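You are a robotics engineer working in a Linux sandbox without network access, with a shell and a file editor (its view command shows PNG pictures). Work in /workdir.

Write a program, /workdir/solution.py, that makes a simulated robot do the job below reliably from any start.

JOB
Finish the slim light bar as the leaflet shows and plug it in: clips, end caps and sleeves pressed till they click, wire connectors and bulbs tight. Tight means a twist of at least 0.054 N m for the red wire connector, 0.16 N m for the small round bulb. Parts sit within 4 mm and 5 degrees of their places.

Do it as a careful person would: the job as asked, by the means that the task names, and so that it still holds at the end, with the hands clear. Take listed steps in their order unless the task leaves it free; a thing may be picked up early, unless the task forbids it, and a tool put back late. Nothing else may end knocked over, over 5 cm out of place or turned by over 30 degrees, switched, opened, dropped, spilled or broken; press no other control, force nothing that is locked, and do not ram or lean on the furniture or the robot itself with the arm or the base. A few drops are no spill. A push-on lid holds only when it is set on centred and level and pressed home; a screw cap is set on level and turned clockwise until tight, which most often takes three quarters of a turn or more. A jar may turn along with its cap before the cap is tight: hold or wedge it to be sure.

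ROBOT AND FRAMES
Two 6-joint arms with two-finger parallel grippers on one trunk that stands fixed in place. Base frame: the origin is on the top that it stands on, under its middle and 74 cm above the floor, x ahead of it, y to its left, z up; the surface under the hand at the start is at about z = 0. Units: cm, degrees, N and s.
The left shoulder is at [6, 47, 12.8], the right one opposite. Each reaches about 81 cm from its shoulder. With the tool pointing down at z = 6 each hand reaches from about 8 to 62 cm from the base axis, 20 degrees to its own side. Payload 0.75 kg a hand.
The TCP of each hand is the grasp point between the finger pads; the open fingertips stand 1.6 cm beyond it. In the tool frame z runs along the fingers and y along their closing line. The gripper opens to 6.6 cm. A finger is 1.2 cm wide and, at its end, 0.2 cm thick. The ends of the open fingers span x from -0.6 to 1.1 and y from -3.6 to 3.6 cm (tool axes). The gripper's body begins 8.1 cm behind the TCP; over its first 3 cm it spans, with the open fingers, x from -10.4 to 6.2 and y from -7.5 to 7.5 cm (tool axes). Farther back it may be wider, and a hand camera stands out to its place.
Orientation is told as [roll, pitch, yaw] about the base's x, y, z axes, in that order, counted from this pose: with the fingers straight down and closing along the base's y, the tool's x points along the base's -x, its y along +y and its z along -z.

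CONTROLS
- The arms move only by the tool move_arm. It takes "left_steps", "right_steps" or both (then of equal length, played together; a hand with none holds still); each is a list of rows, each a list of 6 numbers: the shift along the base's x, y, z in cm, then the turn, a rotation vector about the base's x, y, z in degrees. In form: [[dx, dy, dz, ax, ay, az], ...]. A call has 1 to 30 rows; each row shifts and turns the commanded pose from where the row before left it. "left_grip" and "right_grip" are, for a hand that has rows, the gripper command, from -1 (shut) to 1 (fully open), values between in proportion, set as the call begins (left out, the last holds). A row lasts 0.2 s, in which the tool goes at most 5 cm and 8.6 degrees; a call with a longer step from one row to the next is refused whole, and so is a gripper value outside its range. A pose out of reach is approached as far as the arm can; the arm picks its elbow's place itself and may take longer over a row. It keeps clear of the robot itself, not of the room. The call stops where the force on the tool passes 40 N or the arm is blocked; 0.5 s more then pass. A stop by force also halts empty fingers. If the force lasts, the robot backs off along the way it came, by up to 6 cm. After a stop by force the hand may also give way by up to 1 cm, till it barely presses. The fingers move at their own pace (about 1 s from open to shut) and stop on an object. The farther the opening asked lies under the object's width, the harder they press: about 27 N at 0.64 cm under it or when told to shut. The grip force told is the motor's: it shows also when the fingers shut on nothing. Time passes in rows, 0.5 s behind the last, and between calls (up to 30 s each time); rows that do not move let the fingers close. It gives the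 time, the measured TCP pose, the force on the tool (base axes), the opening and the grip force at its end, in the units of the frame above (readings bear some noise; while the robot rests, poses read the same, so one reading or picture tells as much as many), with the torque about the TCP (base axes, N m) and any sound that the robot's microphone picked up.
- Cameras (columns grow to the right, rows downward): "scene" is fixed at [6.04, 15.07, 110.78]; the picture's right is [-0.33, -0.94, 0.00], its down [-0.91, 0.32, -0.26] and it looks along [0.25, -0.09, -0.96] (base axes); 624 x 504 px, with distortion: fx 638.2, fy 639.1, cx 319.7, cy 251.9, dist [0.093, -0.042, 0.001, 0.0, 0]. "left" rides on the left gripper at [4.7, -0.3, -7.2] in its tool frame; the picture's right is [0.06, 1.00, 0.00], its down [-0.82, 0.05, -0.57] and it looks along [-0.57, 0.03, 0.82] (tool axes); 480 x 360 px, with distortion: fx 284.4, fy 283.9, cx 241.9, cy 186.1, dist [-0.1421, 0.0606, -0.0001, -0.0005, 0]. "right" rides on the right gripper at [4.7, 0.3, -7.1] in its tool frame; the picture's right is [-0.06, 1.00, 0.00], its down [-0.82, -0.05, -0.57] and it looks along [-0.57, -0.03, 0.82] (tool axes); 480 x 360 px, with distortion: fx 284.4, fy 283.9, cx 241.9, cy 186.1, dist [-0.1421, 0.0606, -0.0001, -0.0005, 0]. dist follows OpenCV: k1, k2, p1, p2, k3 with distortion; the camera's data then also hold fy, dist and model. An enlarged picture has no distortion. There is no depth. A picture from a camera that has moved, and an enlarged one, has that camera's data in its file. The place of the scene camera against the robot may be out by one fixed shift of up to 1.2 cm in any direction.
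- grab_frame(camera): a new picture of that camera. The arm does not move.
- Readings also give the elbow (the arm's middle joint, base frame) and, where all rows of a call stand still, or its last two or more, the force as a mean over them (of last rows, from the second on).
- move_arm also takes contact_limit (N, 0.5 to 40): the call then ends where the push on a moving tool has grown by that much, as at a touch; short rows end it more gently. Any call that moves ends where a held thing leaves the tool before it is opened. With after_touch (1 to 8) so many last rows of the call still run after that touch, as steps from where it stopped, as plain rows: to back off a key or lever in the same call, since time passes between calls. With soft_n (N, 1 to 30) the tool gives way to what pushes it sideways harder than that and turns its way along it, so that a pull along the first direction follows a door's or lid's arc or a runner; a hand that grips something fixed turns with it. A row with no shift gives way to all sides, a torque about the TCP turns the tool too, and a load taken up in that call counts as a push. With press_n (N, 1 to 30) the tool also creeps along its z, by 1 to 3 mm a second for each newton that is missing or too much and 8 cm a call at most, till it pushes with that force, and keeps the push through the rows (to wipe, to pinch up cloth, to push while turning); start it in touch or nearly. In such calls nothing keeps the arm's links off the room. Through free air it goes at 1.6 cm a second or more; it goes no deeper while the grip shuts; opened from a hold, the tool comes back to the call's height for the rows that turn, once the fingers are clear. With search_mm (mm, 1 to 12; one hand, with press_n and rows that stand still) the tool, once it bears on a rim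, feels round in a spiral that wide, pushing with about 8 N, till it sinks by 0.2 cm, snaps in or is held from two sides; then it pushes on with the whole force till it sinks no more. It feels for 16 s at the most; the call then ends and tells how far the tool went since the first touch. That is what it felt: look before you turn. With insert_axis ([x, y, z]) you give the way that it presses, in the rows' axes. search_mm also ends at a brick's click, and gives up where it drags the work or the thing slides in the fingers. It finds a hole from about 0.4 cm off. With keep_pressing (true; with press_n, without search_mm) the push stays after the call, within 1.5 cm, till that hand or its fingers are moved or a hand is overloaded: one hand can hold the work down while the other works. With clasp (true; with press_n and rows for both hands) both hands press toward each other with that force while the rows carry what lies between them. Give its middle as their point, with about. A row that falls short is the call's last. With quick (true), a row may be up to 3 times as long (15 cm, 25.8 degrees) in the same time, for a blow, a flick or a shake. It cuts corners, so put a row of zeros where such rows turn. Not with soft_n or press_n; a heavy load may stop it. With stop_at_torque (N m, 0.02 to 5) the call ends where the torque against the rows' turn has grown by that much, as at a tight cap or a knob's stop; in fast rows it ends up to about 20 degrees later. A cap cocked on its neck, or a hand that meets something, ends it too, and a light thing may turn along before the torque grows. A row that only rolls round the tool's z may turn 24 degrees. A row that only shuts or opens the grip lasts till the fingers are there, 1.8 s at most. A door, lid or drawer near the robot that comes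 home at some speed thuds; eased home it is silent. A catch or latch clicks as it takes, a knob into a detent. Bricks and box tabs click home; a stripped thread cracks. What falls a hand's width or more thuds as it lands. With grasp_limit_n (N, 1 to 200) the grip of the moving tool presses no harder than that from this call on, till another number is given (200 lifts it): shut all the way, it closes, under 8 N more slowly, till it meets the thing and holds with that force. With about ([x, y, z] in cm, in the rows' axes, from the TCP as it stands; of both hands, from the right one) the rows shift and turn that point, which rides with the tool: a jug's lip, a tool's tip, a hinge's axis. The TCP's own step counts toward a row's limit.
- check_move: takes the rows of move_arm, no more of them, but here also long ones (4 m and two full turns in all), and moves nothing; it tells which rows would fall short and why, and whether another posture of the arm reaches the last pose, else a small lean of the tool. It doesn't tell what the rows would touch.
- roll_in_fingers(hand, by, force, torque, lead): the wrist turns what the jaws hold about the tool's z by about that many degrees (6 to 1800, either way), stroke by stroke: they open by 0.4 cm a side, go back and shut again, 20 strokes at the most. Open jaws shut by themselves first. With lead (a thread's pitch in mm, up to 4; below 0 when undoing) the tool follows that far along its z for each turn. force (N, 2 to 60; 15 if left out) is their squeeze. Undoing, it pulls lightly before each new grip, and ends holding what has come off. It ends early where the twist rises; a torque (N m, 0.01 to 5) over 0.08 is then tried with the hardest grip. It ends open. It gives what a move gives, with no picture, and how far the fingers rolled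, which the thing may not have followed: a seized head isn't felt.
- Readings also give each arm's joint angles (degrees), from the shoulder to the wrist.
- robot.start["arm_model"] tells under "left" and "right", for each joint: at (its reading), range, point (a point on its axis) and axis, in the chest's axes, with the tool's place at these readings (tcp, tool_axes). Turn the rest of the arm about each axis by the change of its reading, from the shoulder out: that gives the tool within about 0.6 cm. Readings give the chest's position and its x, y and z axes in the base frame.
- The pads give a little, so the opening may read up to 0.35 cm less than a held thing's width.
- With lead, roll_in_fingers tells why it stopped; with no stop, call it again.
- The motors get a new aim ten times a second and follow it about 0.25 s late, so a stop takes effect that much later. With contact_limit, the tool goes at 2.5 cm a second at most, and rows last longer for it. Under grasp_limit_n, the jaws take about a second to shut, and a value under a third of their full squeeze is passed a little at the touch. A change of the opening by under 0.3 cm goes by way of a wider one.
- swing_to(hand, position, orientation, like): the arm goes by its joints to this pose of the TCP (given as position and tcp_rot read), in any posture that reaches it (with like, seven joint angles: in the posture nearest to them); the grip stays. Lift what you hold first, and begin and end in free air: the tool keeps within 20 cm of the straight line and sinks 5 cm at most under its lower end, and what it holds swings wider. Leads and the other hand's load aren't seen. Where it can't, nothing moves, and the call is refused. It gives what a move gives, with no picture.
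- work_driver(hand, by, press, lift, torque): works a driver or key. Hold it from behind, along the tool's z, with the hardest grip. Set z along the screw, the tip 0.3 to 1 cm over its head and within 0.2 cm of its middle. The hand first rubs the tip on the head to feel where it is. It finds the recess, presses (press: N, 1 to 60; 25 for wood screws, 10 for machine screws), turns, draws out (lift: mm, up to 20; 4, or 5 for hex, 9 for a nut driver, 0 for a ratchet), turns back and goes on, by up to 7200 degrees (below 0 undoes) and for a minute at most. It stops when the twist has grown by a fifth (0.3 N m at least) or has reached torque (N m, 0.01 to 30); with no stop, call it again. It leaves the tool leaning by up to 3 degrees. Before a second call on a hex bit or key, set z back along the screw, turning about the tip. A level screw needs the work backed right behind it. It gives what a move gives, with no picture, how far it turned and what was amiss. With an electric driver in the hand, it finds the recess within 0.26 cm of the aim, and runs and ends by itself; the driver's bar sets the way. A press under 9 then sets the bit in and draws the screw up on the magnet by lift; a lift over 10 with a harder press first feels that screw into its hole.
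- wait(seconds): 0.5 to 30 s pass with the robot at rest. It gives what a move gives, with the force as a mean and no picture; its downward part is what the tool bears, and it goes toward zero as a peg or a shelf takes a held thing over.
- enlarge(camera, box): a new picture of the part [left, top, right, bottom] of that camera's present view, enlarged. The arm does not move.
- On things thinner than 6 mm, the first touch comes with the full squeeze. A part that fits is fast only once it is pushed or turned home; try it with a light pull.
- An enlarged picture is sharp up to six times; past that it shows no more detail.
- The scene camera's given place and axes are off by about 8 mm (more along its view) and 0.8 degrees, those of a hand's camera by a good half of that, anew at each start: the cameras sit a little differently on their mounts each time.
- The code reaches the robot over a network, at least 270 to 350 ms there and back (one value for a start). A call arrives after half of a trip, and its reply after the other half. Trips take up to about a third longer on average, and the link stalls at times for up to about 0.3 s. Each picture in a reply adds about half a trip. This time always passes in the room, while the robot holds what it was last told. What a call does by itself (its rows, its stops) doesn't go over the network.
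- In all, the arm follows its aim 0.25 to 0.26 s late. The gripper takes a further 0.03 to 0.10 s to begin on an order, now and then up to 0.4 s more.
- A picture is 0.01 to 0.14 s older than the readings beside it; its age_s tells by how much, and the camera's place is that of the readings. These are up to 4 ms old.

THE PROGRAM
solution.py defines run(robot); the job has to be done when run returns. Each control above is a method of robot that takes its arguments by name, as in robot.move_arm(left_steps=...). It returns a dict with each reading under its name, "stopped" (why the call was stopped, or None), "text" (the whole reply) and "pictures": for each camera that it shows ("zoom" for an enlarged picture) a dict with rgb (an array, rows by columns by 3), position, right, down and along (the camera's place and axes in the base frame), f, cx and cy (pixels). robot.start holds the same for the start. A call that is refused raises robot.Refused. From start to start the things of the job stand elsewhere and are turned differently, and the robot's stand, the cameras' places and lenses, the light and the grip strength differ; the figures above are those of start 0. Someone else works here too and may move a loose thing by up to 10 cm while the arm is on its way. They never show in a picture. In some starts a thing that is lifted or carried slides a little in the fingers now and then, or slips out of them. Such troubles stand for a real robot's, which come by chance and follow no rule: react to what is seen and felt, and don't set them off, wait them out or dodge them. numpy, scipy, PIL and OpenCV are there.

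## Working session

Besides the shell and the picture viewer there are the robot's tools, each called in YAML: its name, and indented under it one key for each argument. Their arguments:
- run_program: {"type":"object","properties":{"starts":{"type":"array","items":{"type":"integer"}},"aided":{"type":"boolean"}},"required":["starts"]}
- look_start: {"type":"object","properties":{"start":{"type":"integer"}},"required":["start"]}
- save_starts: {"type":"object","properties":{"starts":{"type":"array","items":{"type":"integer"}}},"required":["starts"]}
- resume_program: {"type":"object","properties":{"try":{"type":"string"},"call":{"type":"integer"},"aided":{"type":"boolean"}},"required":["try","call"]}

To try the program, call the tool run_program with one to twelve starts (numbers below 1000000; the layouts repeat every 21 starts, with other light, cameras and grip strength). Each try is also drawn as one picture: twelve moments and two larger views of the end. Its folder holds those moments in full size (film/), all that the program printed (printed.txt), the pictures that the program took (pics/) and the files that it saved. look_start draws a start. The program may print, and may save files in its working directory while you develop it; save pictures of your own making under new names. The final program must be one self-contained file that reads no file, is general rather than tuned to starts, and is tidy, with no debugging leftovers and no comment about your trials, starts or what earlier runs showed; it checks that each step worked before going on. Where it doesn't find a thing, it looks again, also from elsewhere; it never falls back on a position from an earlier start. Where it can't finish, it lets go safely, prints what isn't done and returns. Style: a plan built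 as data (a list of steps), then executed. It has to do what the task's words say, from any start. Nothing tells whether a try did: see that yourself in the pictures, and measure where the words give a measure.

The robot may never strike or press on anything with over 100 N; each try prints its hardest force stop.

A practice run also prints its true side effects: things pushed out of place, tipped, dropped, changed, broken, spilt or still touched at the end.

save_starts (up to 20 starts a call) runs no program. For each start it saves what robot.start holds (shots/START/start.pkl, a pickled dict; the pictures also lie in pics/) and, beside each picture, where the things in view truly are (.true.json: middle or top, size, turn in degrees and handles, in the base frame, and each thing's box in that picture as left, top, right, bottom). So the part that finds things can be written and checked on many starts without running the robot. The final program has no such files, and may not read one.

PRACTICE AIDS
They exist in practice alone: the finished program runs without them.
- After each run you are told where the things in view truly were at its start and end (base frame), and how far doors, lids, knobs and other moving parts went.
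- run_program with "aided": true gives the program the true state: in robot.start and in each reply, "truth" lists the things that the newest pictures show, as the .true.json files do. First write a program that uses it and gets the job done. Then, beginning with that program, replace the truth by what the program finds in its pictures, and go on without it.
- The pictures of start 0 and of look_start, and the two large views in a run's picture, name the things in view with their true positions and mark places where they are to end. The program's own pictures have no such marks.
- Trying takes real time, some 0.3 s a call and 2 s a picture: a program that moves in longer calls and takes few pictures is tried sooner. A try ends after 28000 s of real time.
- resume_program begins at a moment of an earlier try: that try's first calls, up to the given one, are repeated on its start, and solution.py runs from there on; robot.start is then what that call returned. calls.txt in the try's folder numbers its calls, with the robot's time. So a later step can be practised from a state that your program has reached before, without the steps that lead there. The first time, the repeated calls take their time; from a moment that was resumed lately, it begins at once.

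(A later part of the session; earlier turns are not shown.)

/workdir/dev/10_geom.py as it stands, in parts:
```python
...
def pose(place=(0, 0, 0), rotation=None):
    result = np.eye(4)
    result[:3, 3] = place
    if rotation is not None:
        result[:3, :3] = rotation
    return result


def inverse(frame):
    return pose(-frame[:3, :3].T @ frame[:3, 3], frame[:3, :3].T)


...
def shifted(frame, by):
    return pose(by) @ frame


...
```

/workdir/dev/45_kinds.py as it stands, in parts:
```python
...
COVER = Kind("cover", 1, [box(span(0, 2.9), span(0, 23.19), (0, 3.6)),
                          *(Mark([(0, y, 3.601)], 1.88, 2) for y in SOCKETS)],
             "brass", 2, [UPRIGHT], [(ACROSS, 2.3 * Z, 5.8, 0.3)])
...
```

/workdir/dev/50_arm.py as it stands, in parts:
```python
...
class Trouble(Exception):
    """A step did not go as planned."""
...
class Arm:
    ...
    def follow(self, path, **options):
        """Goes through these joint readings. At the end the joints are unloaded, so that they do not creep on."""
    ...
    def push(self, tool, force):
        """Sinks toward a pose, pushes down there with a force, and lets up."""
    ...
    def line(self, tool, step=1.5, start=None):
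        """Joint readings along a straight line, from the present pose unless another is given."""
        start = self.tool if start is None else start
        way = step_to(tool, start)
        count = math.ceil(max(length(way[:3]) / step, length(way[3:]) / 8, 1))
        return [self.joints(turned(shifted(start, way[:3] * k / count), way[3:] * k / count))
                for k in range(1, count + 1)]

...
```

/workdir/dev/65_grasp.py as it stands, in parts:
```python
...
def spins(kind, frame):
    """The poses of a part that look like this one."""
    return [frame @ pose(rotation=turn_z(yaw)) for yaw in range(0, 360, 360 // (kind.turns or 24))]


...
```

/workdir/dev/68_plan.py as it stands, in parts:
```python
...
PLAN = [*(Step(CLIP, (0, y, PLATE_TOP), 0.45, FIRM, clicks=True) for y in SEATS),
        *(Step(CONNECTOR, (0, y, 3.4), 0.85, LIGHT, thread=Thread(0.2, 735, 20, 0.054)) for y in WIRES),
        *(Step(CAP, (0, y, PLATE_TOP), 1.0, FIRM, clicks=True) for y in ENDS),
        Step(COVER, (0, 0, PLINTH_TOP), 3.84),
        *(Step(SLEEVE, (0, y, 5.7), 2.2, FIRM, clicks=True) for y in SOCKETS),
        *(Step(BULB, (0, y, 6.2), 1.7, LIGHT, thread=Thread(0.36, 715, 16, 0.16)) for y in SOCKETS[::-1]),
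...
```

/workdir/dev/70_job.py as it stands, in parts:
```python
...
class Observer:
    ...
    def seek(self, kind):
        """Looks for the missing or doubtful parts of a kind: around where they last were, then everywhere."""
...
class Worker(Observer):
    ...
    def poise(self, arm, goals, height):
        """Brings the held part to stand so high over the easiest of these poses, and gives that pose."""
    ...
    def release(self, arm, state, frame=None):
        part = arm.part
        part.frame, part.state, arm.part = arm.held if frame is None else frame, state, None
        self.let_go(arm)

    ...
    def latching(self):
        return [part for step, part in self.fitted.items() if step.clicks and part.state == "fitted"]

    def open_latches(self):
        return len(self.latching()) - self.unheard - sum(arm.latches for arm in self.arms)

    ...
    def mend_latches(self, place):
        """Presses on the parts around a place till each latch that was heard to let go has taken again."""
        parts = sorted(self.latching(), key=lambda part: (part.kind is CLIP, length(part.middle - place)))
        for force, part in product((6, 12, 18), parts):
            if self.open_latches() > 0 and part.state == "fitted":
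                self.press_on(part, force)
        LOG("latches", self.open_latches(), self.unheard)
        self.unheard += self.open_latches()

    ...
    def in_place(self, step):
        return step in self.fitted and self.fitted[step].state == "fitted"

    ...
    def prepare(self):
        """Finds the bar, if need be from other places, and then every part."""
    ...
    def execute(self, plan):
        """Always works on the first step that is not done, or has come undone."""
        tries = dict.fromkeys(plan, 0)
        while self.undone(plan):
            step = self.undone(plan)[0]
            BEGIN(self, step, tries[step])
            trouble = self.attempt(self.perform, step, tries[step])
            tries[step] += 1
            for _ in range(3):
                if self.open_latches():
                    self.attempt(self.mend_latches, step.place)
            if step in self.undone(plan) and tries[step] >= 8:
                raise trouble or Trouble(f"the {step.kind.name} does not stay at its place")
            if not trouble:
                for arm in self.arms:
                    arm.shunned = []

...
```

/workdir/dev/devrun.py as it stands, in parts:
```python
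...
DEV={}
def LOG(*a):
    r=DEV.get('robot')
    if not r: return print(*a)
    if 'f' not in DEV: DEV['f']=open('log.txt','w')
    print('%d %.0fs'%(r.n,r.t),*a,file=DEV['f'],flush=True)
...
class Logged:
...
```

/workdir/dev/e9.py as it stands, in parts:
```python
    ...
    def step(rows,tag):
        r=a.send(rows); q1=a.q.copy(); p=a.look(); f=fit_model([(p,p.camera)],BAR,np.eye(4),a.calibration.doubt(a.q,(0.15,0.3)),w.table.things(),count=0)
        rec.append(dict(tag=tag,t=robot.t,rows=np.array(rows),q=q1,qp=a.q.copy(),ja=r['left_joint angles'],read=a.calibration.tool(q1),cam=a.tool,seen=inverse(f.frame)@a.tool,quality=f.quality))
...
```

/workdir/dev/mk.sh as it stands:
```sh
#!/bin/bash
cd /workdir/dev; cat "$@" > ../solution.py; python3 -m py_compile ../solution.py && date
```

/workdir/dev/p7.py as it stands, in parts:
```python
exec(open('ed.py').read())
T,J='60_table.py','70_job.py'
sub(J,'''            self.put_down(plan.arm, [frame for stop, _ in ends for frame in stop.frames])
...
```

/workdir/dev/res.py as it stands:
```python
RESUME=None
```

View /workdir/pics/b.png

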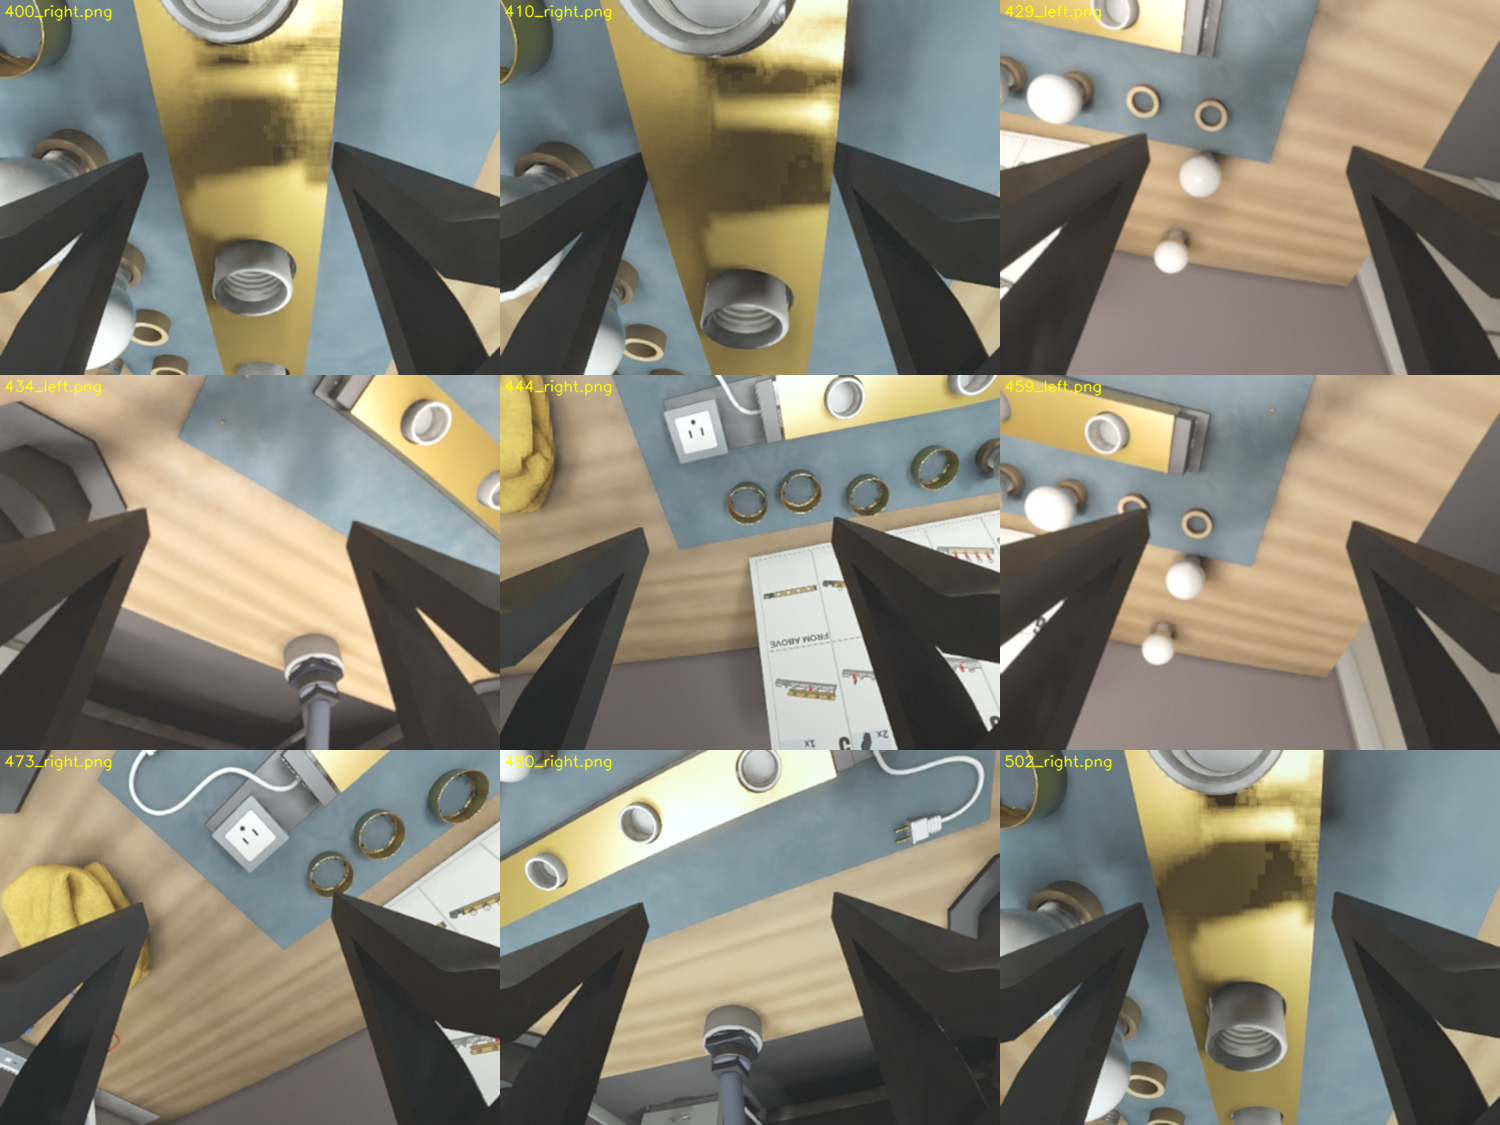

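```bash
cd /workdir; sed -n 1500,1543p solution.py; grep -n "def find\b\|def find(" -A32 solution.py; sed -n 1,30p dev/strip.py; grep -h "END real" runs/055_start*/log.txt runs/054_start*/log.txt
```

```text
        arm = views[np.argmin(costs)][0]
        for index in np.argsort(costs):
            eye = (views[index][1] @ arm.calibration.mount())[:3, 3]
            if (views[index][0] is arm and costs[index] < 20 and len(pictures) < 3
                    and all(length(eye - picture.camera[:3, 3]) > 8 for picture in pictures)):
                self.travel(arm, views[index][1], Arm.OPEN)
                pictures.append(self.observe(arm))
        return pictures

    def look_over(self):
        """New pictures of the whole table, each time from other places."""
        pictures = []
        for arm, view in product(self.arms, self.other_views()):
            self.travel(arm, arm.calibration.base() @ view_pose(arm, *view), Arm.OPEN)
            pictures.append(self.observe(arm))
        return pictures

    def seek(self, kind):
        """Looks for the missing or doubtful parts of a kind: around where they last were, then everywhere."""
        table = self.table
        lost = table.of(kind, "lost") + [part for part in table.of(kind, "loose") if part.trust < 0.48]
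        table.parts = [part for part in table.parts if part not in lost]
        for part in lost if kind is not COVER else []:  # from near by, one of its holes looks like the next
            pictures = self.look_around(part.middle * (1, 1, 0))
            seen = table.judge(kind, pictures, table.model()[1:], part.frame)
            if seen.trust > 0.55:
                table.parts.append(seen)
            else:
                table.find(kind, pictures)
        if table.missing(kind):
            table.find(kind, self.look_over())

    def take_stock(self):
        """Checks that the loose parts are still where they were, and looks for those that are not."""
        pictures = self.look_over()
        for kind in KINDS:
            for part in self.table.of(kind, "loose"):
                others = self.table.model([part])[1:]
                views = best_views(pictures, kind, part.middle, others)
                if views and self.table.judge(kind, views, others, part.frame).trust < 0.3:
                    part.state = "lost"
        for kind in KINDS:
            self.seek(kind)

1164:    def find(self, kind, pictures):
1165-        """Adds the parts of this kind that are not known yet, as far as the pictures show them."""
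1166-        wanted = self.missing(kind)
1167-        others, found = self.model()[1:], []
1168-        for spot in self.likely_spots(kind, pictures, others, wanted + 4):
1169-            if sum(part.trust > 0.55 for part in found) < wanted:
1170-                part = self.identify(kind, pictures, others, spot)
1171-                if all(length(part.middle - other.middle) > min(kind.radius, 3) for other in found):
1172-                    found.append(part)
1173-        if kind is COVER and wanted and all(part.trust < 0.55 for part in found):  # it may have dropped on the bar
1174-            views = best_views(pictures, kind, kind.middle, others)
1175-            found += [self.judge(kind, views, others, pose((PLINTH_TOP + h) * Z)) for h in (0, 1, 2.2, 3.2)]
1176-        found.sort(key=lambda part: -part.trust)
1177-        self.parts += [part for part in found[:wanted] if part.trust > 0.4]
1178-
1179-
1180-def best_views(pictures, kind, middle, others):
1181-    """The nearest few pictures that would show a part there."""
1182-    showing = [picture for picture in pictures if kind is COVER or picture.sees(middle, others)]
1183-    return sorted(showing, key=lambda picture: length(picture.camera[:3, 3] - middle))[:6 if kind is COVER else 3]
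1184-
1185-
1186-def slide(pictures, kind, guess):
1187-    """Slides a part over the table to where its outline best meets the edges: the score and that pose."""
1188-    steps = np.linspace(-1, 1, 11) * np.clip(0.6 * kind.radius, 0.8, 2.5)
1189-    shifts = np.array(list(product(steps, steps)))
1190-    score = np.zeros(len(shifts))
1191-    for picture in pictures:
1192-        in_camera = inverse(picture.camera) @ guess
1193-        outline = Outline(picture, kind.model, in_camera, spacing=3)
1194-        if len(outline.points):
1195-            pixels, normals, rates = outline.linearised(in_camera, np.r_[guess[:2, :3].T, np.zeros((3, 2))])
1196-            blur = int(np.clip(0.7 * np.abs(rates).max() * (steps[1] - steps[0]), 1, 5))
import ast,glob,sys
src=''.join(open(f).read() for f in sorted(glob.glob('/workdir/dev/[0-9][0-9]_*.py')))
drop=set()
for n in ast.walk(ast.parse(src)):
    if isinstance(n,ast.Expr) and isinstance(n.value,ast.Call) and getattr(n.value.func,'id','') in('LOG','SHOW','BEGIN') or \
       isinstance(n,ast.Assign) and getattr(n.targets[0],'attr','') in('last','last_all'):
        drop|=set(range(n.lineno,n.end_lineno+1))
out=''.join(l for i,l in enumerate(src.splitlines(True),1) if i not in drop)
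tree=ast.parse(out); open('/workdir/solution.py','w').write(out)
# unused and undefined names
import builtins,re,collections
loads=collections.Counter(n.id for n in ast.walk(tree) if isinstance(n,ast.Name) and isinstance(n.ctx,ast.Load))
attrs=collections.Counter(n.attr for n in ast.walk(tree) if isinstance(n,ast.Attribute) and isinstance(n.ctx,ast.Load))
defs=set()
for n in ast.walk(tree):
    if isinstance(n,(ast.FunctionDef,ast.ClassDef)):
        defs.add(n.name)
        if not loads[n.name] and not attrs[n.name] and not n.name.startswith('__') and n.name!='run': print('unused def',n.name)
    if isinstance(n,ast.arg): defs.add(n.arg)
    if isinstance(n,ast.alias):
        defs.add(n.asname or n.name)
        if not loads[n.asname or n.name]: print('unused import',n.name)
    if isinstance(n,ast.ExceptHandler) and n.name: defs.add(n.name)
    if isinstance(n,ast.Name) and isinstance(n.ctx,ast.Store):
        defs.add(n.id)
        if not loads[n.id] and not attrs[n.id] and n.id!='_': print('unused name',n.id,n.lineno)
    if isinstance(n,ast.Attribute) and isinstance(n.ctx,ast.Store) and not attrs[n.attr]: print('unused attr',n.attr,n.lineno)
    if isinstance(n,ast.FunctionDef):
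        L={m.id for m in ast.walk(n) if isinstance(m,ast.Name) and isinstance(m.ctx,ast.Load)}
        for m in ast.walk(n):
190 422s END real 753
105 256s END real 399
107 266s END real 423
116 312s END real 555
107 254s END real 459
138 347s END real 499
124 282s END real 464
100 252s END real 380
536 1084s END real 1121
161 389s END real 450
109 264s END real 354
285 656s END real 607
252 541s END real 646
642 1313s END real 1295
334 905s END real 857
271 575s END real 614
```

```bash
cd /workdir/dev; python3 - <<'E'
s=open('70_job.py').read()
a='''has taken again."""
        parts = sorted(self.latching()'''
assert s.count(a)==1
s=s.replace(a,'''has taken again."""
        self.seek(COVER)  # if it has left the fingers, it may lie in their way
        parts = sorted(self.latching()''')
a='''            tries[step] += 1
            for _ in range(3):
'''
assert s.count(a)==1
s=s.replace(a,'''            tries[step] += 1
            if step.kind is COVER and not trouble:
                self.unheard = 0  # till it was home, it may have kept the fingers from an end cap
            for _ in range(3):
''')
open('70_job.py','w').write(s)
E
cat > e27.py <<'E'
def run(robot):
    robot=Logged(robot); DEV['t0']=time.time()
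    global BEGIN
    def BEGIN(w,step,n): LOG('STEP',step,n,'real %.0f'%(time.time()-DEV['t0']))
    DEV['limit']=time.time()+780
    blocked,side={'78':(False,1),'80':(True,-1),'81':(False,-1),'82':(True,1)}[os.getcwd()[-2:]]
    w=Worker(robot); real_insert=w.insert; real_press=w.press_on; state={}
    def insert(arm,step):
        if step.kind is not COVER or state: return real_insert(arm,step)
        state['x']=1
        goal=w.poise(arm,spins(COVER,pose(step.place)),step.entry+0.3)
        arm.push(shifted(goal,(step.entry-1.6)*Z)@inverse(arm.hold),0)
        for dy in (0.3,0.6,0.9,1.3,1.8):
            if w.open_latches()>0: break
            arm.follow(arm.line(shifted(goal,np.array([0,side*dy,step.entry-1.6]))@inverse(arm.hold),0.25))
        LOG('POPPED',w.open_latches(),dy)
        arm.follow(arm.line(shifted(goal,np.array([0.25,0,step.entry-1.6]))@inverse(arm.hold),0.25))
        w.release(arm,'lost',shifted(goal,5*Z))
        raise Trouble('test')
    def press_on(part,force):
        if blocked and state and not w.in_place(PLAN[6]): return
        real_press(part,force)
    w.insert=insert; w.press_on=press_on
    try:
        w.prepare()
        w.execute(PLAN[4:5] + PLAN[6:7] if side>0 else PLAN[5:7])
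    except (Trouble,TimeoutError) as e: print('not done',repr(e))
    print('open',w.open_latches(),'unheard',w.unheard)
    LOG('END real %.0f'%(time.time()-DEV['t0']))
E
./mk.sh [0-9]*.py devrun.py res.py e27.py
```

```text
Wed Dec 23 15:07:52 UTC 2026
```

run_program:
  starts: [78,80,81,82]
  aided: true

```text
start 78: the program ran to its end; ended at 654 s after 241 calls; force stops 1, the hardest at 42 N; side effects: vb cover is still touched; picture: runs/070_start78/film.png
truly, at the start (base frame, cm): brass cover middle [26.0, 0.5, 2.7], turned 92.0 degrees; yellow cord clip middle [21.8, 37.1, 1.9], turned -96.0 degrees; red wire connector middle [16.4, 31.2, 1.2], turned 136.0 degrees; black end cap middle [46.1, 48.5, 1.8], turned -127.0 degrees; yellow cord clip middle [30.3, 31.0, 1.9], turned -90.0 degrees; red wire connector middle [45.6, 33.7, 2.1], turned -6.0 degrees; black end cap middle [47.7, -35.6, 2.7], turned -92.0 degrees; brass sleeve middle [43.9, -0.8, 2.0], turned -179.0 degrees; small round bulb middle [36.6, 37.5, 4.9], turned 158.0 degrees; brass sleeve middle [46.8, -9.7, 2.0], turned 64.0 degrees; small round bulb middle [45.8, 22.3, 4.9], turned -90.0 degrees; brass sleeve middle [45.8, -18.5, 2.0], turned -90.0 degrees; small round bulb middle [45.8, 14.0, 4.9], turned -90.0 degrees; brass sleeve middle [34.1, -37.3, 1.8], turned 59.0 degrees; small round bulb middle [58.2, 28.7, 4.0], turned 77.0 degrees; light bar plug middle [23.6, -27.9, 1.7], turned 180.0 degrees
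truly, at the end (base frame, cm): brass cover middle [35.8, 3.6, 6.6], turned 90.0 degrees; red wire connector middle [16.4, 31.2, 1.2], turned 136.0 degrees; black end cap middle [34.8, 27.8, 4.1], turned -90.0 degrees; yellow cord clip middle [30.3, 31.0, 1.9], turned -90.0 degrees; red wire connector middle [45.6, 33.7, 2.1], turned -6.0 degrees; black end cap middle [47.7, -35.6, 2.7], turned -92.0 degrees; brass sleeve middle [43.9, -0.8, 2.0], turned -179.0 degrees; small round bulb middle [36.6, 37.5, 4.9], turned 158.0 degrees; brass sleeve middle [46.8, -9.7, 2.0], turned 64.0 degrees; small round bulb middle [45.8, 22.3, 4.9], turned -90.0 degrees; brass sleeve middle [45.8, -18.5, 2.0], turned -90.0 degrees; small round bulb middle [45.8, 14.0, 4.9], turned -90.0 degrees; brass sleeve middle [34.1, -37.3, 1.8], turned 59.0 degrees; small round bulb middle [58.2, 28.7, 4.0], turned 77.0 degrees; light bar plug middle [23.6, -27.9, 1.7], turned 180.0 degrees; light bar kit board middle [36.3, 1.5, 1.2], turned -90.0 degrees
Mishap: test.
Mishap: the left arm did not finish a move: stopped in row 3 (left hand): the force on the tool passed its limit at 42 N (the readings are from after the stop); the commanded pose is now the measured one.
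not done TimeoutError()
open 1 unheard 0

start 80: the program ran to its end; ended at 474 s after 176 calls; force stops 0; side effects: none; picture: runs/070_start80/film.png
truly, at the start (base frame, cm): brass cover middle [25.8, -6.5, 2.7], turned -90.0 degrees; yellow cord clip middle [23.0, 22.9, 1.9], turned -90.0 degrees; red wire connector middle [17.5, -7.0, 1.2], turned -97.0 degrees; black end cap middle [44.2, 17.7, 2.7], turned -88.0 degrees; yellow cord clip middle [30.3, 21.0, 1.9], turned -90.0 degrees; red wire connector middle [37.2, 30.3, 1.2], turned 92.0 degrees; black end cap middle [58.0, -50.1, 1.8], turned 149.0 degrees; brass sleeve middle [45.8, -11.9, 2.0], turned -90.0 degrees; small round bulb middle [37.2, 36.0, 4.0], turned 94.0 degrees; brass sleeve middle [45.8, -20.2, 2.0], turned -90.0 degrees; small round bulb middle [58.4, 28.2, 4.0], turned -123.0 degrees; brass sleeve middle [45.8, -28.5, 2.0], turned -90.0 degrees; small round bulb middle [48.7, 6.1, 4.9], turned -70.0 degrees; brass sleeve middle [47.3, -50.9, 1.1], turned 152.0 degrees; small round bulb middle [45.8, -4.3, 4.9], turned -90.0 degrees; light bar plug middle [23.6, -37.9, 1.7], turned 180.0 degrees
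truly, at the end (base frame, cm): brass cover middle [35.8, -6.6, 3.9], turned -90.0 degrees; yellow cord clip middle [23.0, 22.9, 1.9], turned -90.0 degrees; red wire connector middle [17.5, -7.0, 1.2], turned -97.0 degrees; black end cap middle [44.2, 17.7, 2.7], turned -88.0 degrees; yellow cord clip middle [30.3, 21.0, 1.9], turned -90.0 degrees; red wire connector middle [37.2, 30.3, 1.2], turned 92.0 degrees; black end cap middle [35.8, -30.6, 4.1], turned 90.0 degrees; brass sleeve middle [45.8, -11.9, 2.0], turned -90.0 degrees; small round bulb middle [37.2, 36.0, 4.0], turned 94.0 degrees; brass sleeve middle [45.8, -20.2, 2.0], turned -90.0 degrees; small round bulb middle [58.4, 28.2, 4.0], turned -123.0 degrees; brass sleeve middle [45.8, -28.5, 2.0], turned -90.0 degrees; small round bulb middle [48.7, 6.1, 4.9], turned -70.0 degrees; brass sleeve middle [47.3, -50.9, 1.1], turned 152.0 degrees; small round bulb middle [45.8, -4.3, 4.9], turned -90.0 degrees; light bar plug middle [23.6, -37.9, 1.7], turned 180.0 degrees
Mishap: test.
open 0 unheard 0

start 81: the program ran to its end; ended at 507 s after 190 calls; force stops 0; side effects: none; picture: runs/070_start81/film.png
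truly, at the start (base frame, cm): brass cover middle [19.9, -2.3, 2.6], turned 71.0 degrees; black end cap middle [37.7, 32.5, 2.7], turned 98.0 degrees; yellow cord clip middle [32.4, 27.7, 1.9], turned -176.0 degrees; red wire connector middle [57.8, 24.3, 1.2], turned -114.0 degrees; black end cap middle [53.1, -32.8, 2.4], turned -106.0 degrees; brass sleeve middle [45.8, -6.9, 2.0], turned -90.0 degrees; brass sleeve middle [45.8, -15.2, 2.0], turned -90.0 degrees; brass sleeve middle [45.8, -23.5, 2.0], turned -90.0 degrees; small round bulb middle [45.8, 9.0, 4.9], turned -90.0 degrees; brass sleeve middle [45.8, -31.8, 2.0], turned -90.0 degrees; small round bulb middle [45.8, 0.7, 4.9], turned -90.0 degrees; light bar plug middle [23.6, -32.9, 1.7], turned 180.0 degrees; light bar kit board middle [36.3, -3.5, 1.2], turned -90.0 degrees; slim light bar middle [35.8, -5.9, 4.4], turned -90.0 degrees; light bar cord middle [29.2, -34.4, 1.6]; light bar leaflet middle [64.1, -4.3, 13.3], turned -88.0 degrees
truly, at the end (base frame, cm): brass cover middle [35.8, -1.5, 3.9], turned 90.0 degrees; yellow cord clip middle [22.4, 27.5, 1.9], turned -121.0 degrees; red wire connector middle [13.6, 30.3, 1.2], turned 128.0 degrees; black end cap middle [37.7, 32.5, 2.7], turned 98.0 degrees; yellow cord clip middle [32.4, 27.7, 1.9], turned -176.0 degrees; red wire connector middle [57.8, 24.3, 1.2], turned -114.0 degrees; black end cap middle [35.8, -25.6, 4.1], turned -90.0 degrees; small round bulb middle [27.6, 41.1, 4.0], turned -42.0 degrees; brass sleeve middle [45.8, -15.2, 2.0], turned -90.0 degrees; small round bulb middle [49.6, 32.6, 4.9], turned 171.0 degrees; brass sleeve middle [45.8, -23.5, 2.0], turned -90.0 degrees; small round bulb middle [45.8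, 9.0, 4.9], turned -90.0 degrees; brass sleeve middle [45.8, -31.8, 2.0], turned -90.0 degrees; small round bulb middle [45.8, 0.7, 4.9], turned -90.0 degrees; light bar plug middle [23.6, -32.9, 1.7], turned 180.0 degrees; light bar cord middle [29.2, -34.4, 1.6]
Mishap: test.
open 0 unheard 0

start 82: the program ran to its end; ended at 499 s after 188 calls; force stops 0; side effects: none; picture: runs/070_start82/film.png
truly, at the start (base frame, cm): brass cover middle [25.8, -1.5, 2.7], turned -90.0 degrees; red wire connector middle [19.0, 40.6, 1.2], turned 169.0 degrees; black end cap middle [27.1, 40.3, 1.8], turned 123.0 degrees; yellow cord clip middle [30.3, 26.0, 1.9], turned -90.0 degrees; black end cap middle [48.5, -42.1, 2.5], turned 152.0 degrees; brass sleeve middle [45.8, -6.9, 2.0], turned -90.0 degrees; small round bulb middle [40.8, 39.4, 4.0], turned -87.0 degrees; brass sleeve middle [49.1, -14.2, 2.0], turned 89.0 degrees; small round bulb middle [56.8, 38.0, 4.0], turned 89.0 degrees; brass sleeve middle [45.8, -23.5, 2.0], turned -90.0 degrees; small round bulb middle [49.0, 9.1, 4.9], turned -36.0 degrees; brass sleeve middle [45.8, -31.8, 2.0], turned -90.0 degrees; small round bulb middle [45.8, 0.7, 4.9], turned -90.0 degrees; light bar plug middle [23.6, -32.9, 1.7], turned 180.0 degrees; light bar kit board middle [36.3, -3.5, 1.2], turned -90.0 degrees; slim light bar middle [35.8, -5.9, 4.4], turned -90.0 degrees
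truly, at the end (base frame, cm): brass cover middle [35.8, -1.6, 3.9], turned -90.0 degrees; yellow cord clip middle [18.8, 26.6, 1.2], turned -88.0 degrees; red wire connector middle [19.0, 40.6, 1.2], turned 169.0 degrees; black end cap middle [35.8, 22.6, 4.1], turned 91.0 degrees; yellow cord clip middle [30.3, 26.0, 1.9], turned -90.0 degrees; red wire connector middle [34.3, 42.5, 1.2], turned 121.0 degrees; black end cap middle [48.5, -42.1, 2.5], turned 152.0 degrees; brass sleeve middle [45.8, -6.9, 2.0], turned -90.0 degrees; small round bulb middle [40.8, 39.4, 4.0], turned -87.0 degrees; brass sleeve middle [49.1, -14.2, 2.0], turned 89.0 degrees; small round bulb middle [56.8, 38.0, 4.0], turned 89.0 degrees; brass sleeve middle [45.8, -23.5, 2.0], turned -90.0 degrees; small round bulb middle [49.0, 9.1, 4.9], turned -36.0 degrees; brass sleeve middle [45.8, -31.8, 2.0], turned -90.0 degrees; small round bulb middle [45.8, 0.7, 4.9], turned -90.0 degrees; light bar plug middle [23.6, -32.9, 1.7], turned 180.0 degrees
Mishap: test.
open 0 unheard 0
```

```bash
cd /workdir; cp dev/bak9/solution.py solution.py; for s in 78 80 81 82; do echo == $s; grep -E "POPPED|STEP|heard|press on|latches|TROUBLE|END" runs/070_start$s/log.txt | cut -c1-170; done; echo; grep -n "POPPED" -A70 runs/070_start78/log.txt | cut -c1-200 | tail -62
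```

```text
== 78
27 66s STEP the end cap at 24 cm along the bar 0 real 166
48 140s       >> move_arm {'heard': 'snap'}
53 148s STEP the cover at 0 cm along the bar 0 real 255
99 270s       >> move_arm {'heard': 'pop'}
99 270s POPPED 1 0.6
102 276s TROUBLE test
139 378s       >> move_arm {'heard': 'snap'}
139 378s press on end cap 6 [ 0.03 -0.02 -0.43  0.1  -0.2   0.08] 0
140 381s latches 0 0
140 381s STEP the cover at 0 cm along the bar 1 real 477
181 497s TROUBLE the left arm did not finish a move: stopped in row 3 (left hand): the force on the tool passed its limit at 42 N (the readings are from after the stop); 
193 521s STEP the cover at 0 cm along the bar 2 real 643
232 638s       >> move_arm {'heard': 'pop'}
241 653s END real 781
== 80
34 117s STEP the end cap at -24 cm along the bar 0 real 196
57 166s       >> move_arm {'heard': 'snap'}
62 175s STEP the cover at 0 cm along the bar 0 real 275
106 284s       >> move_arm {'heard': 'pop'}
106 284s POPPED 1 0.6
109 290s TROUBLE test
138 361s latches 1 0
138 361s STEP the cover at 0 cm along the bar 1 real 462
175 471s       >> move_arm {'heard': 'snap'}
175 471s press on end cap 6 [-0.06  0.   -0.5  -0.1   0.01  0.05] 0
176 474s latches 0 0
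176 474s END real 567
== 81
27 65s STEP the end cap at -24 cm along the bar 0 real 162
49 145s       >> move_arm {'heard': 'snap'}
54 154s STEP the cover at 0 cm along the bar 0 real 256
99 267s       >> move_arm {'heard': 'pop'}
99 267s POPPED 1 0.6
102 273s TROUBLE test
131 345s latches 1 0
131 345s STEP the cover at 0 cm along the bar 1 real 460
189 504s       >> move_arm {'heard': 'snap'}
189 504s press on end cap 6 [-0.03  0.05 -0.41 -0.06  0.09  0.19] 0
190 507s latches 0 0
190 507s END real 628
== 82
27 67s STEP the end cap at 24 cm along the bar 0 real 162
48 143s       >> move_arm {'heard': 'snap'}
53 151s STEP the cover at 0 cm along the bar 0 real 244
97 263s       >> move_arm {'heard': 'pop'}
97 263s POPPED 1 0.6
100 269s TROUBLE test
129 342s latches 1 0
129 342s STEP the cover at 0 cm along the bar 1 real 433
187 496s       >> move_arm {'heard': 'snap'}
187 496s press on end cap 6 [ 0.02 -0.07 -0.49  0.09 -0.02  0.16] 0
188 498s latches 0 0
188 498s END real 583

159-110 296s    follow [-0.12  0.08  0.1   0.12  0.03  0.27] [ 3.7 -1.8  3.3]
160-111 296s    bar 0.84/204/0.6 [ 0.   -0.02 -0.   -0.11  0.03 -0.03]
161-112 303s    follow [ 0.02 -0.15  0.    0.07  0.32 -0.3 ] [ 0.6 -1.  -1.6]
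162-113 303s    bar 0.70/212/0.3 [ 0.01  0.   -0.01 -0.03  0.02 -0.  ]
163-114 307s    follow [ 0.1   0.02 -0.02  0.32  0.08  0.04] [ 4.2 -2.7  2.4]
164-115 307s    bar 0.63/197/0.6 [ 0.01 -0.01 -0.02 -0.01  0.02  0.1 ]
165-116 310s    follow [ 0.16  0.03  0.08 -0.13  0.02 -0.04] [ 1.3 -3.7  4.7]
166-117 310s    bar 0.67/56/0.7 [ 0.02 -0.04  0.   -0.1  -0.05  0.05]
167-119 321s    follow [-0.03  0.12  0.04  0.27  0.23  0.06] [5.3 1.2 6.2]
168-120 325s    follow [-0.03  0.04  0.13 -0.03  0.11 -0.03] [-1.1  0.3 -2. ]
169-121 325s    bar 0.83/19/1.1 [ 0.03  0.06  0.01  0.17 -0.07  0.01]
170-122 329s    follow [ 0.01  0.05 -0.09 -0.13  0.26 -0.14] [-1.2  1.6 -2.3]
171-123 329s    bar 0.74/32/0.7 [ 0.03 -0.02  0.04  0.01 -0.13 -0.03]
172-124 332s    follow [-0.04 -0.1   0.05  0.06  0.08 -0.31] [4.  1.7 3. ]
173-125 332s    bar 0.70/201/0.6 [-0.01 -0.04  0.03 -0.01 -0.03 -0.02]
174-126 340s    follow [ 0.06  0.01 -0.    0.04  0.14  0.05] [4.3 2.1 1.8]
175-127 340s    bar 0.69/207/0.5 [-0.04  0.01  0.    0.04  0.02 -0.04]
176-128 344s    follow [ 0.02  0.12 -0.07 -0.08  0.1   0.23] [-0.5 -0.8 -4.2]
177-129 344s    bar narrow 0.55 wide 0.55
178-129 344s    bar 0.55/139/0.6 [ 0.    0.03  0.    0.09 -0.04 -0.07]
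179-130 347s    follow [-0.03  0.01 -0.09 -0.01  0.08 -0.13] [-0.2 -0.7 -3.5]
180-131 347s    bar 0.86/38/0.8 [ 0.02  0.04 -0.03  0.09 -0.07  0.04]
181-131 347s seek all [(array([-0.24,  0.04,  4.5 ]), np.float64(0.82)), (array([-0.25,  0.06,  4.54]), np.float64(0.74)), (array([-0.08,  0.02,  4.01]), np.float64(0.65)), (array([-0.45,  0.12,  5.45
182-133 362s    follow [-0.13 -0.07  0.05 -0.19  0.27 -0.01] [2.7 0.6 2.5]
183-134 368s    follow [-0.18 -0.05  0.01 -0.2   0.19 -0.26] [-1.3  0.8 -1.7]
184-135 368s    bar 0.84/327/0.9 [ 0.01  0.02  0.01 -0.08  0.13 -0.03]
185-135 368s    sight 0.61 [-0.01  0.01 -0.03 -0.14 -0.03  0.6 ] true-est [0.01 0.04 0.  ] yaw -90.0/0.6 tilt 0.0/0.1
186-136 372s    follow [-0.1   0.06  0.14 -0.1  -0.05 -0.15] [-2.9  1.8 -2. ]
187-137 372s    bar 0.80/174/0.7 [ 0.01  0.    0.02 -0.09 -0.   -0.1 ]
188-138 375s    follow [-0.07  0.03  0.01 -0.13  0.02 -0.15] [-3.2  2.7 -1.4]
189-139 378s       >> move_arm {'heard': 'snap'}
190-139 378s press on end cap 6 [ 0.03 -0.02 -0.43  0.1  -0.2   0.08] 0
191-140 381s    follow [-0.1   0.11 -0.17  0.33  0.24 -0.11] [-1.   1.6 -1.9]
192-140 381s latches 0 0
193-140 381s STEP the cover at 0 cm along the bar 1 real 477
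194-142 390s    follow [ 0.15 -0.09 -0.12  0.29  0.46  0.14] [ 4.  -2.   0.1]
195-143 390s    bar 0.89/18/0.1 [ 0.    0.    0.    0.01 -0.01  0.  ]
196-144 394s    follow [-0.01 -0.04  0.15  0.18 -0.14  0.08] [ 4.7 -2.5  3.8]
197-145 394s    bar 0.83/113/0.5 [-0.   -0.02 -0.01 -0.09 -0.03  0.05]
198-146 397s    follow [-0.06  0.11 -0.12  0.03  0.02  0.14] [-1.5  1.1 -4. ]
199-147 397s    bar 0.87/270/0.4 [ 0.01 -0.01 -0.   -0.06 -0.03  0.04]
200-149 406s    follow [-0.05  0.06 -0.06  0.37  0.51  0.08] [-1.1 -0.9 -1.7]
201-150 406s    bar 0.84/211/0.4 [ 0.02 -0.01 -0.01 -0.01 -0.05  0.04]
202-151 410s    follow [ 0.01  0.07  0.09 -0.05 -0.11  0.15] [-5.3  5.6 -6.4]
203-152 410s    bar 0.83/256/0.3 [ 0.01  0.01  0.   -0.03  0.04 -0.03]
204-153 414s    follow [ 0.1  -0.18 -0.06 -0.01  0.01  0.12] [ 8.8 -9.1 10.3]
205-154 414s    bar 0.84/180/0.4 [ 0.01 -0.01  0.01 -0.04  0.01  0.05]
206-156 424s    follow [-0.    0.02  0.01  0.39  0.29 -0.12] [ 6.  -1.1  2.9]
207-157 429s    follow [-0.04  0.13  0.06  0.06  0.03 -0.01] [2.2 1.2 2.3]
208-158 429s    bar 0.75/16/1.0 [ 0.    0.06 -0.01  0.18  0.02  0.05]
209-159 433s    follow [ 0.03 -0.12 -0.01 -0.32  0.23  0.01] [2.  1.3 0.6]
210-160 433s    bar 0.84/163/0.7 [-0.04 -0.01 -0.03  0.09 -0.02 -0.04]
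211-161 436s    follow [-0.02  0.05  0.    0.12  0.2   0.06] [5.3 3.  6.6]
212-162 436s    bar 0.85/238/0.4 [-0.01 -0.02 -0.    0.01 -0.06 -0.03]
213-164 446s    follow [-0.1  -0.07 -0.03 -0.23  0.26  0.08] [-2.5 -0.6 -3.6]
214-165 446s    bar 0.78/141/0.6 [ 0.02  0.02  0.01  0.08 -0.07 -0.07]
215-166 449s    follow [-0.09  0.11  0.07  0.07  0.22  0.  ] [-4.7 -7.2 -8.2]
216-167 449s    bar 0.79/217/0.4 [ 0.03 -0.01 -0.   -0.01 -0.03  0.05]
217-168 453s    follow [-0.02 -0.11 -0.06  0.02  0.11 -0.04] [-6.1 -5.6 -9.2]
218-169 453s    bar 0.83/153/0.2 [-0.01  0.01  0.01  0.03 -0.01 -0.01]
219-169 453s stock cover [-0.24  0.04  4.5 ] 6 0.88
220-169 453s stock bulb [10.01 10.49  5.47] 2 0.66
```

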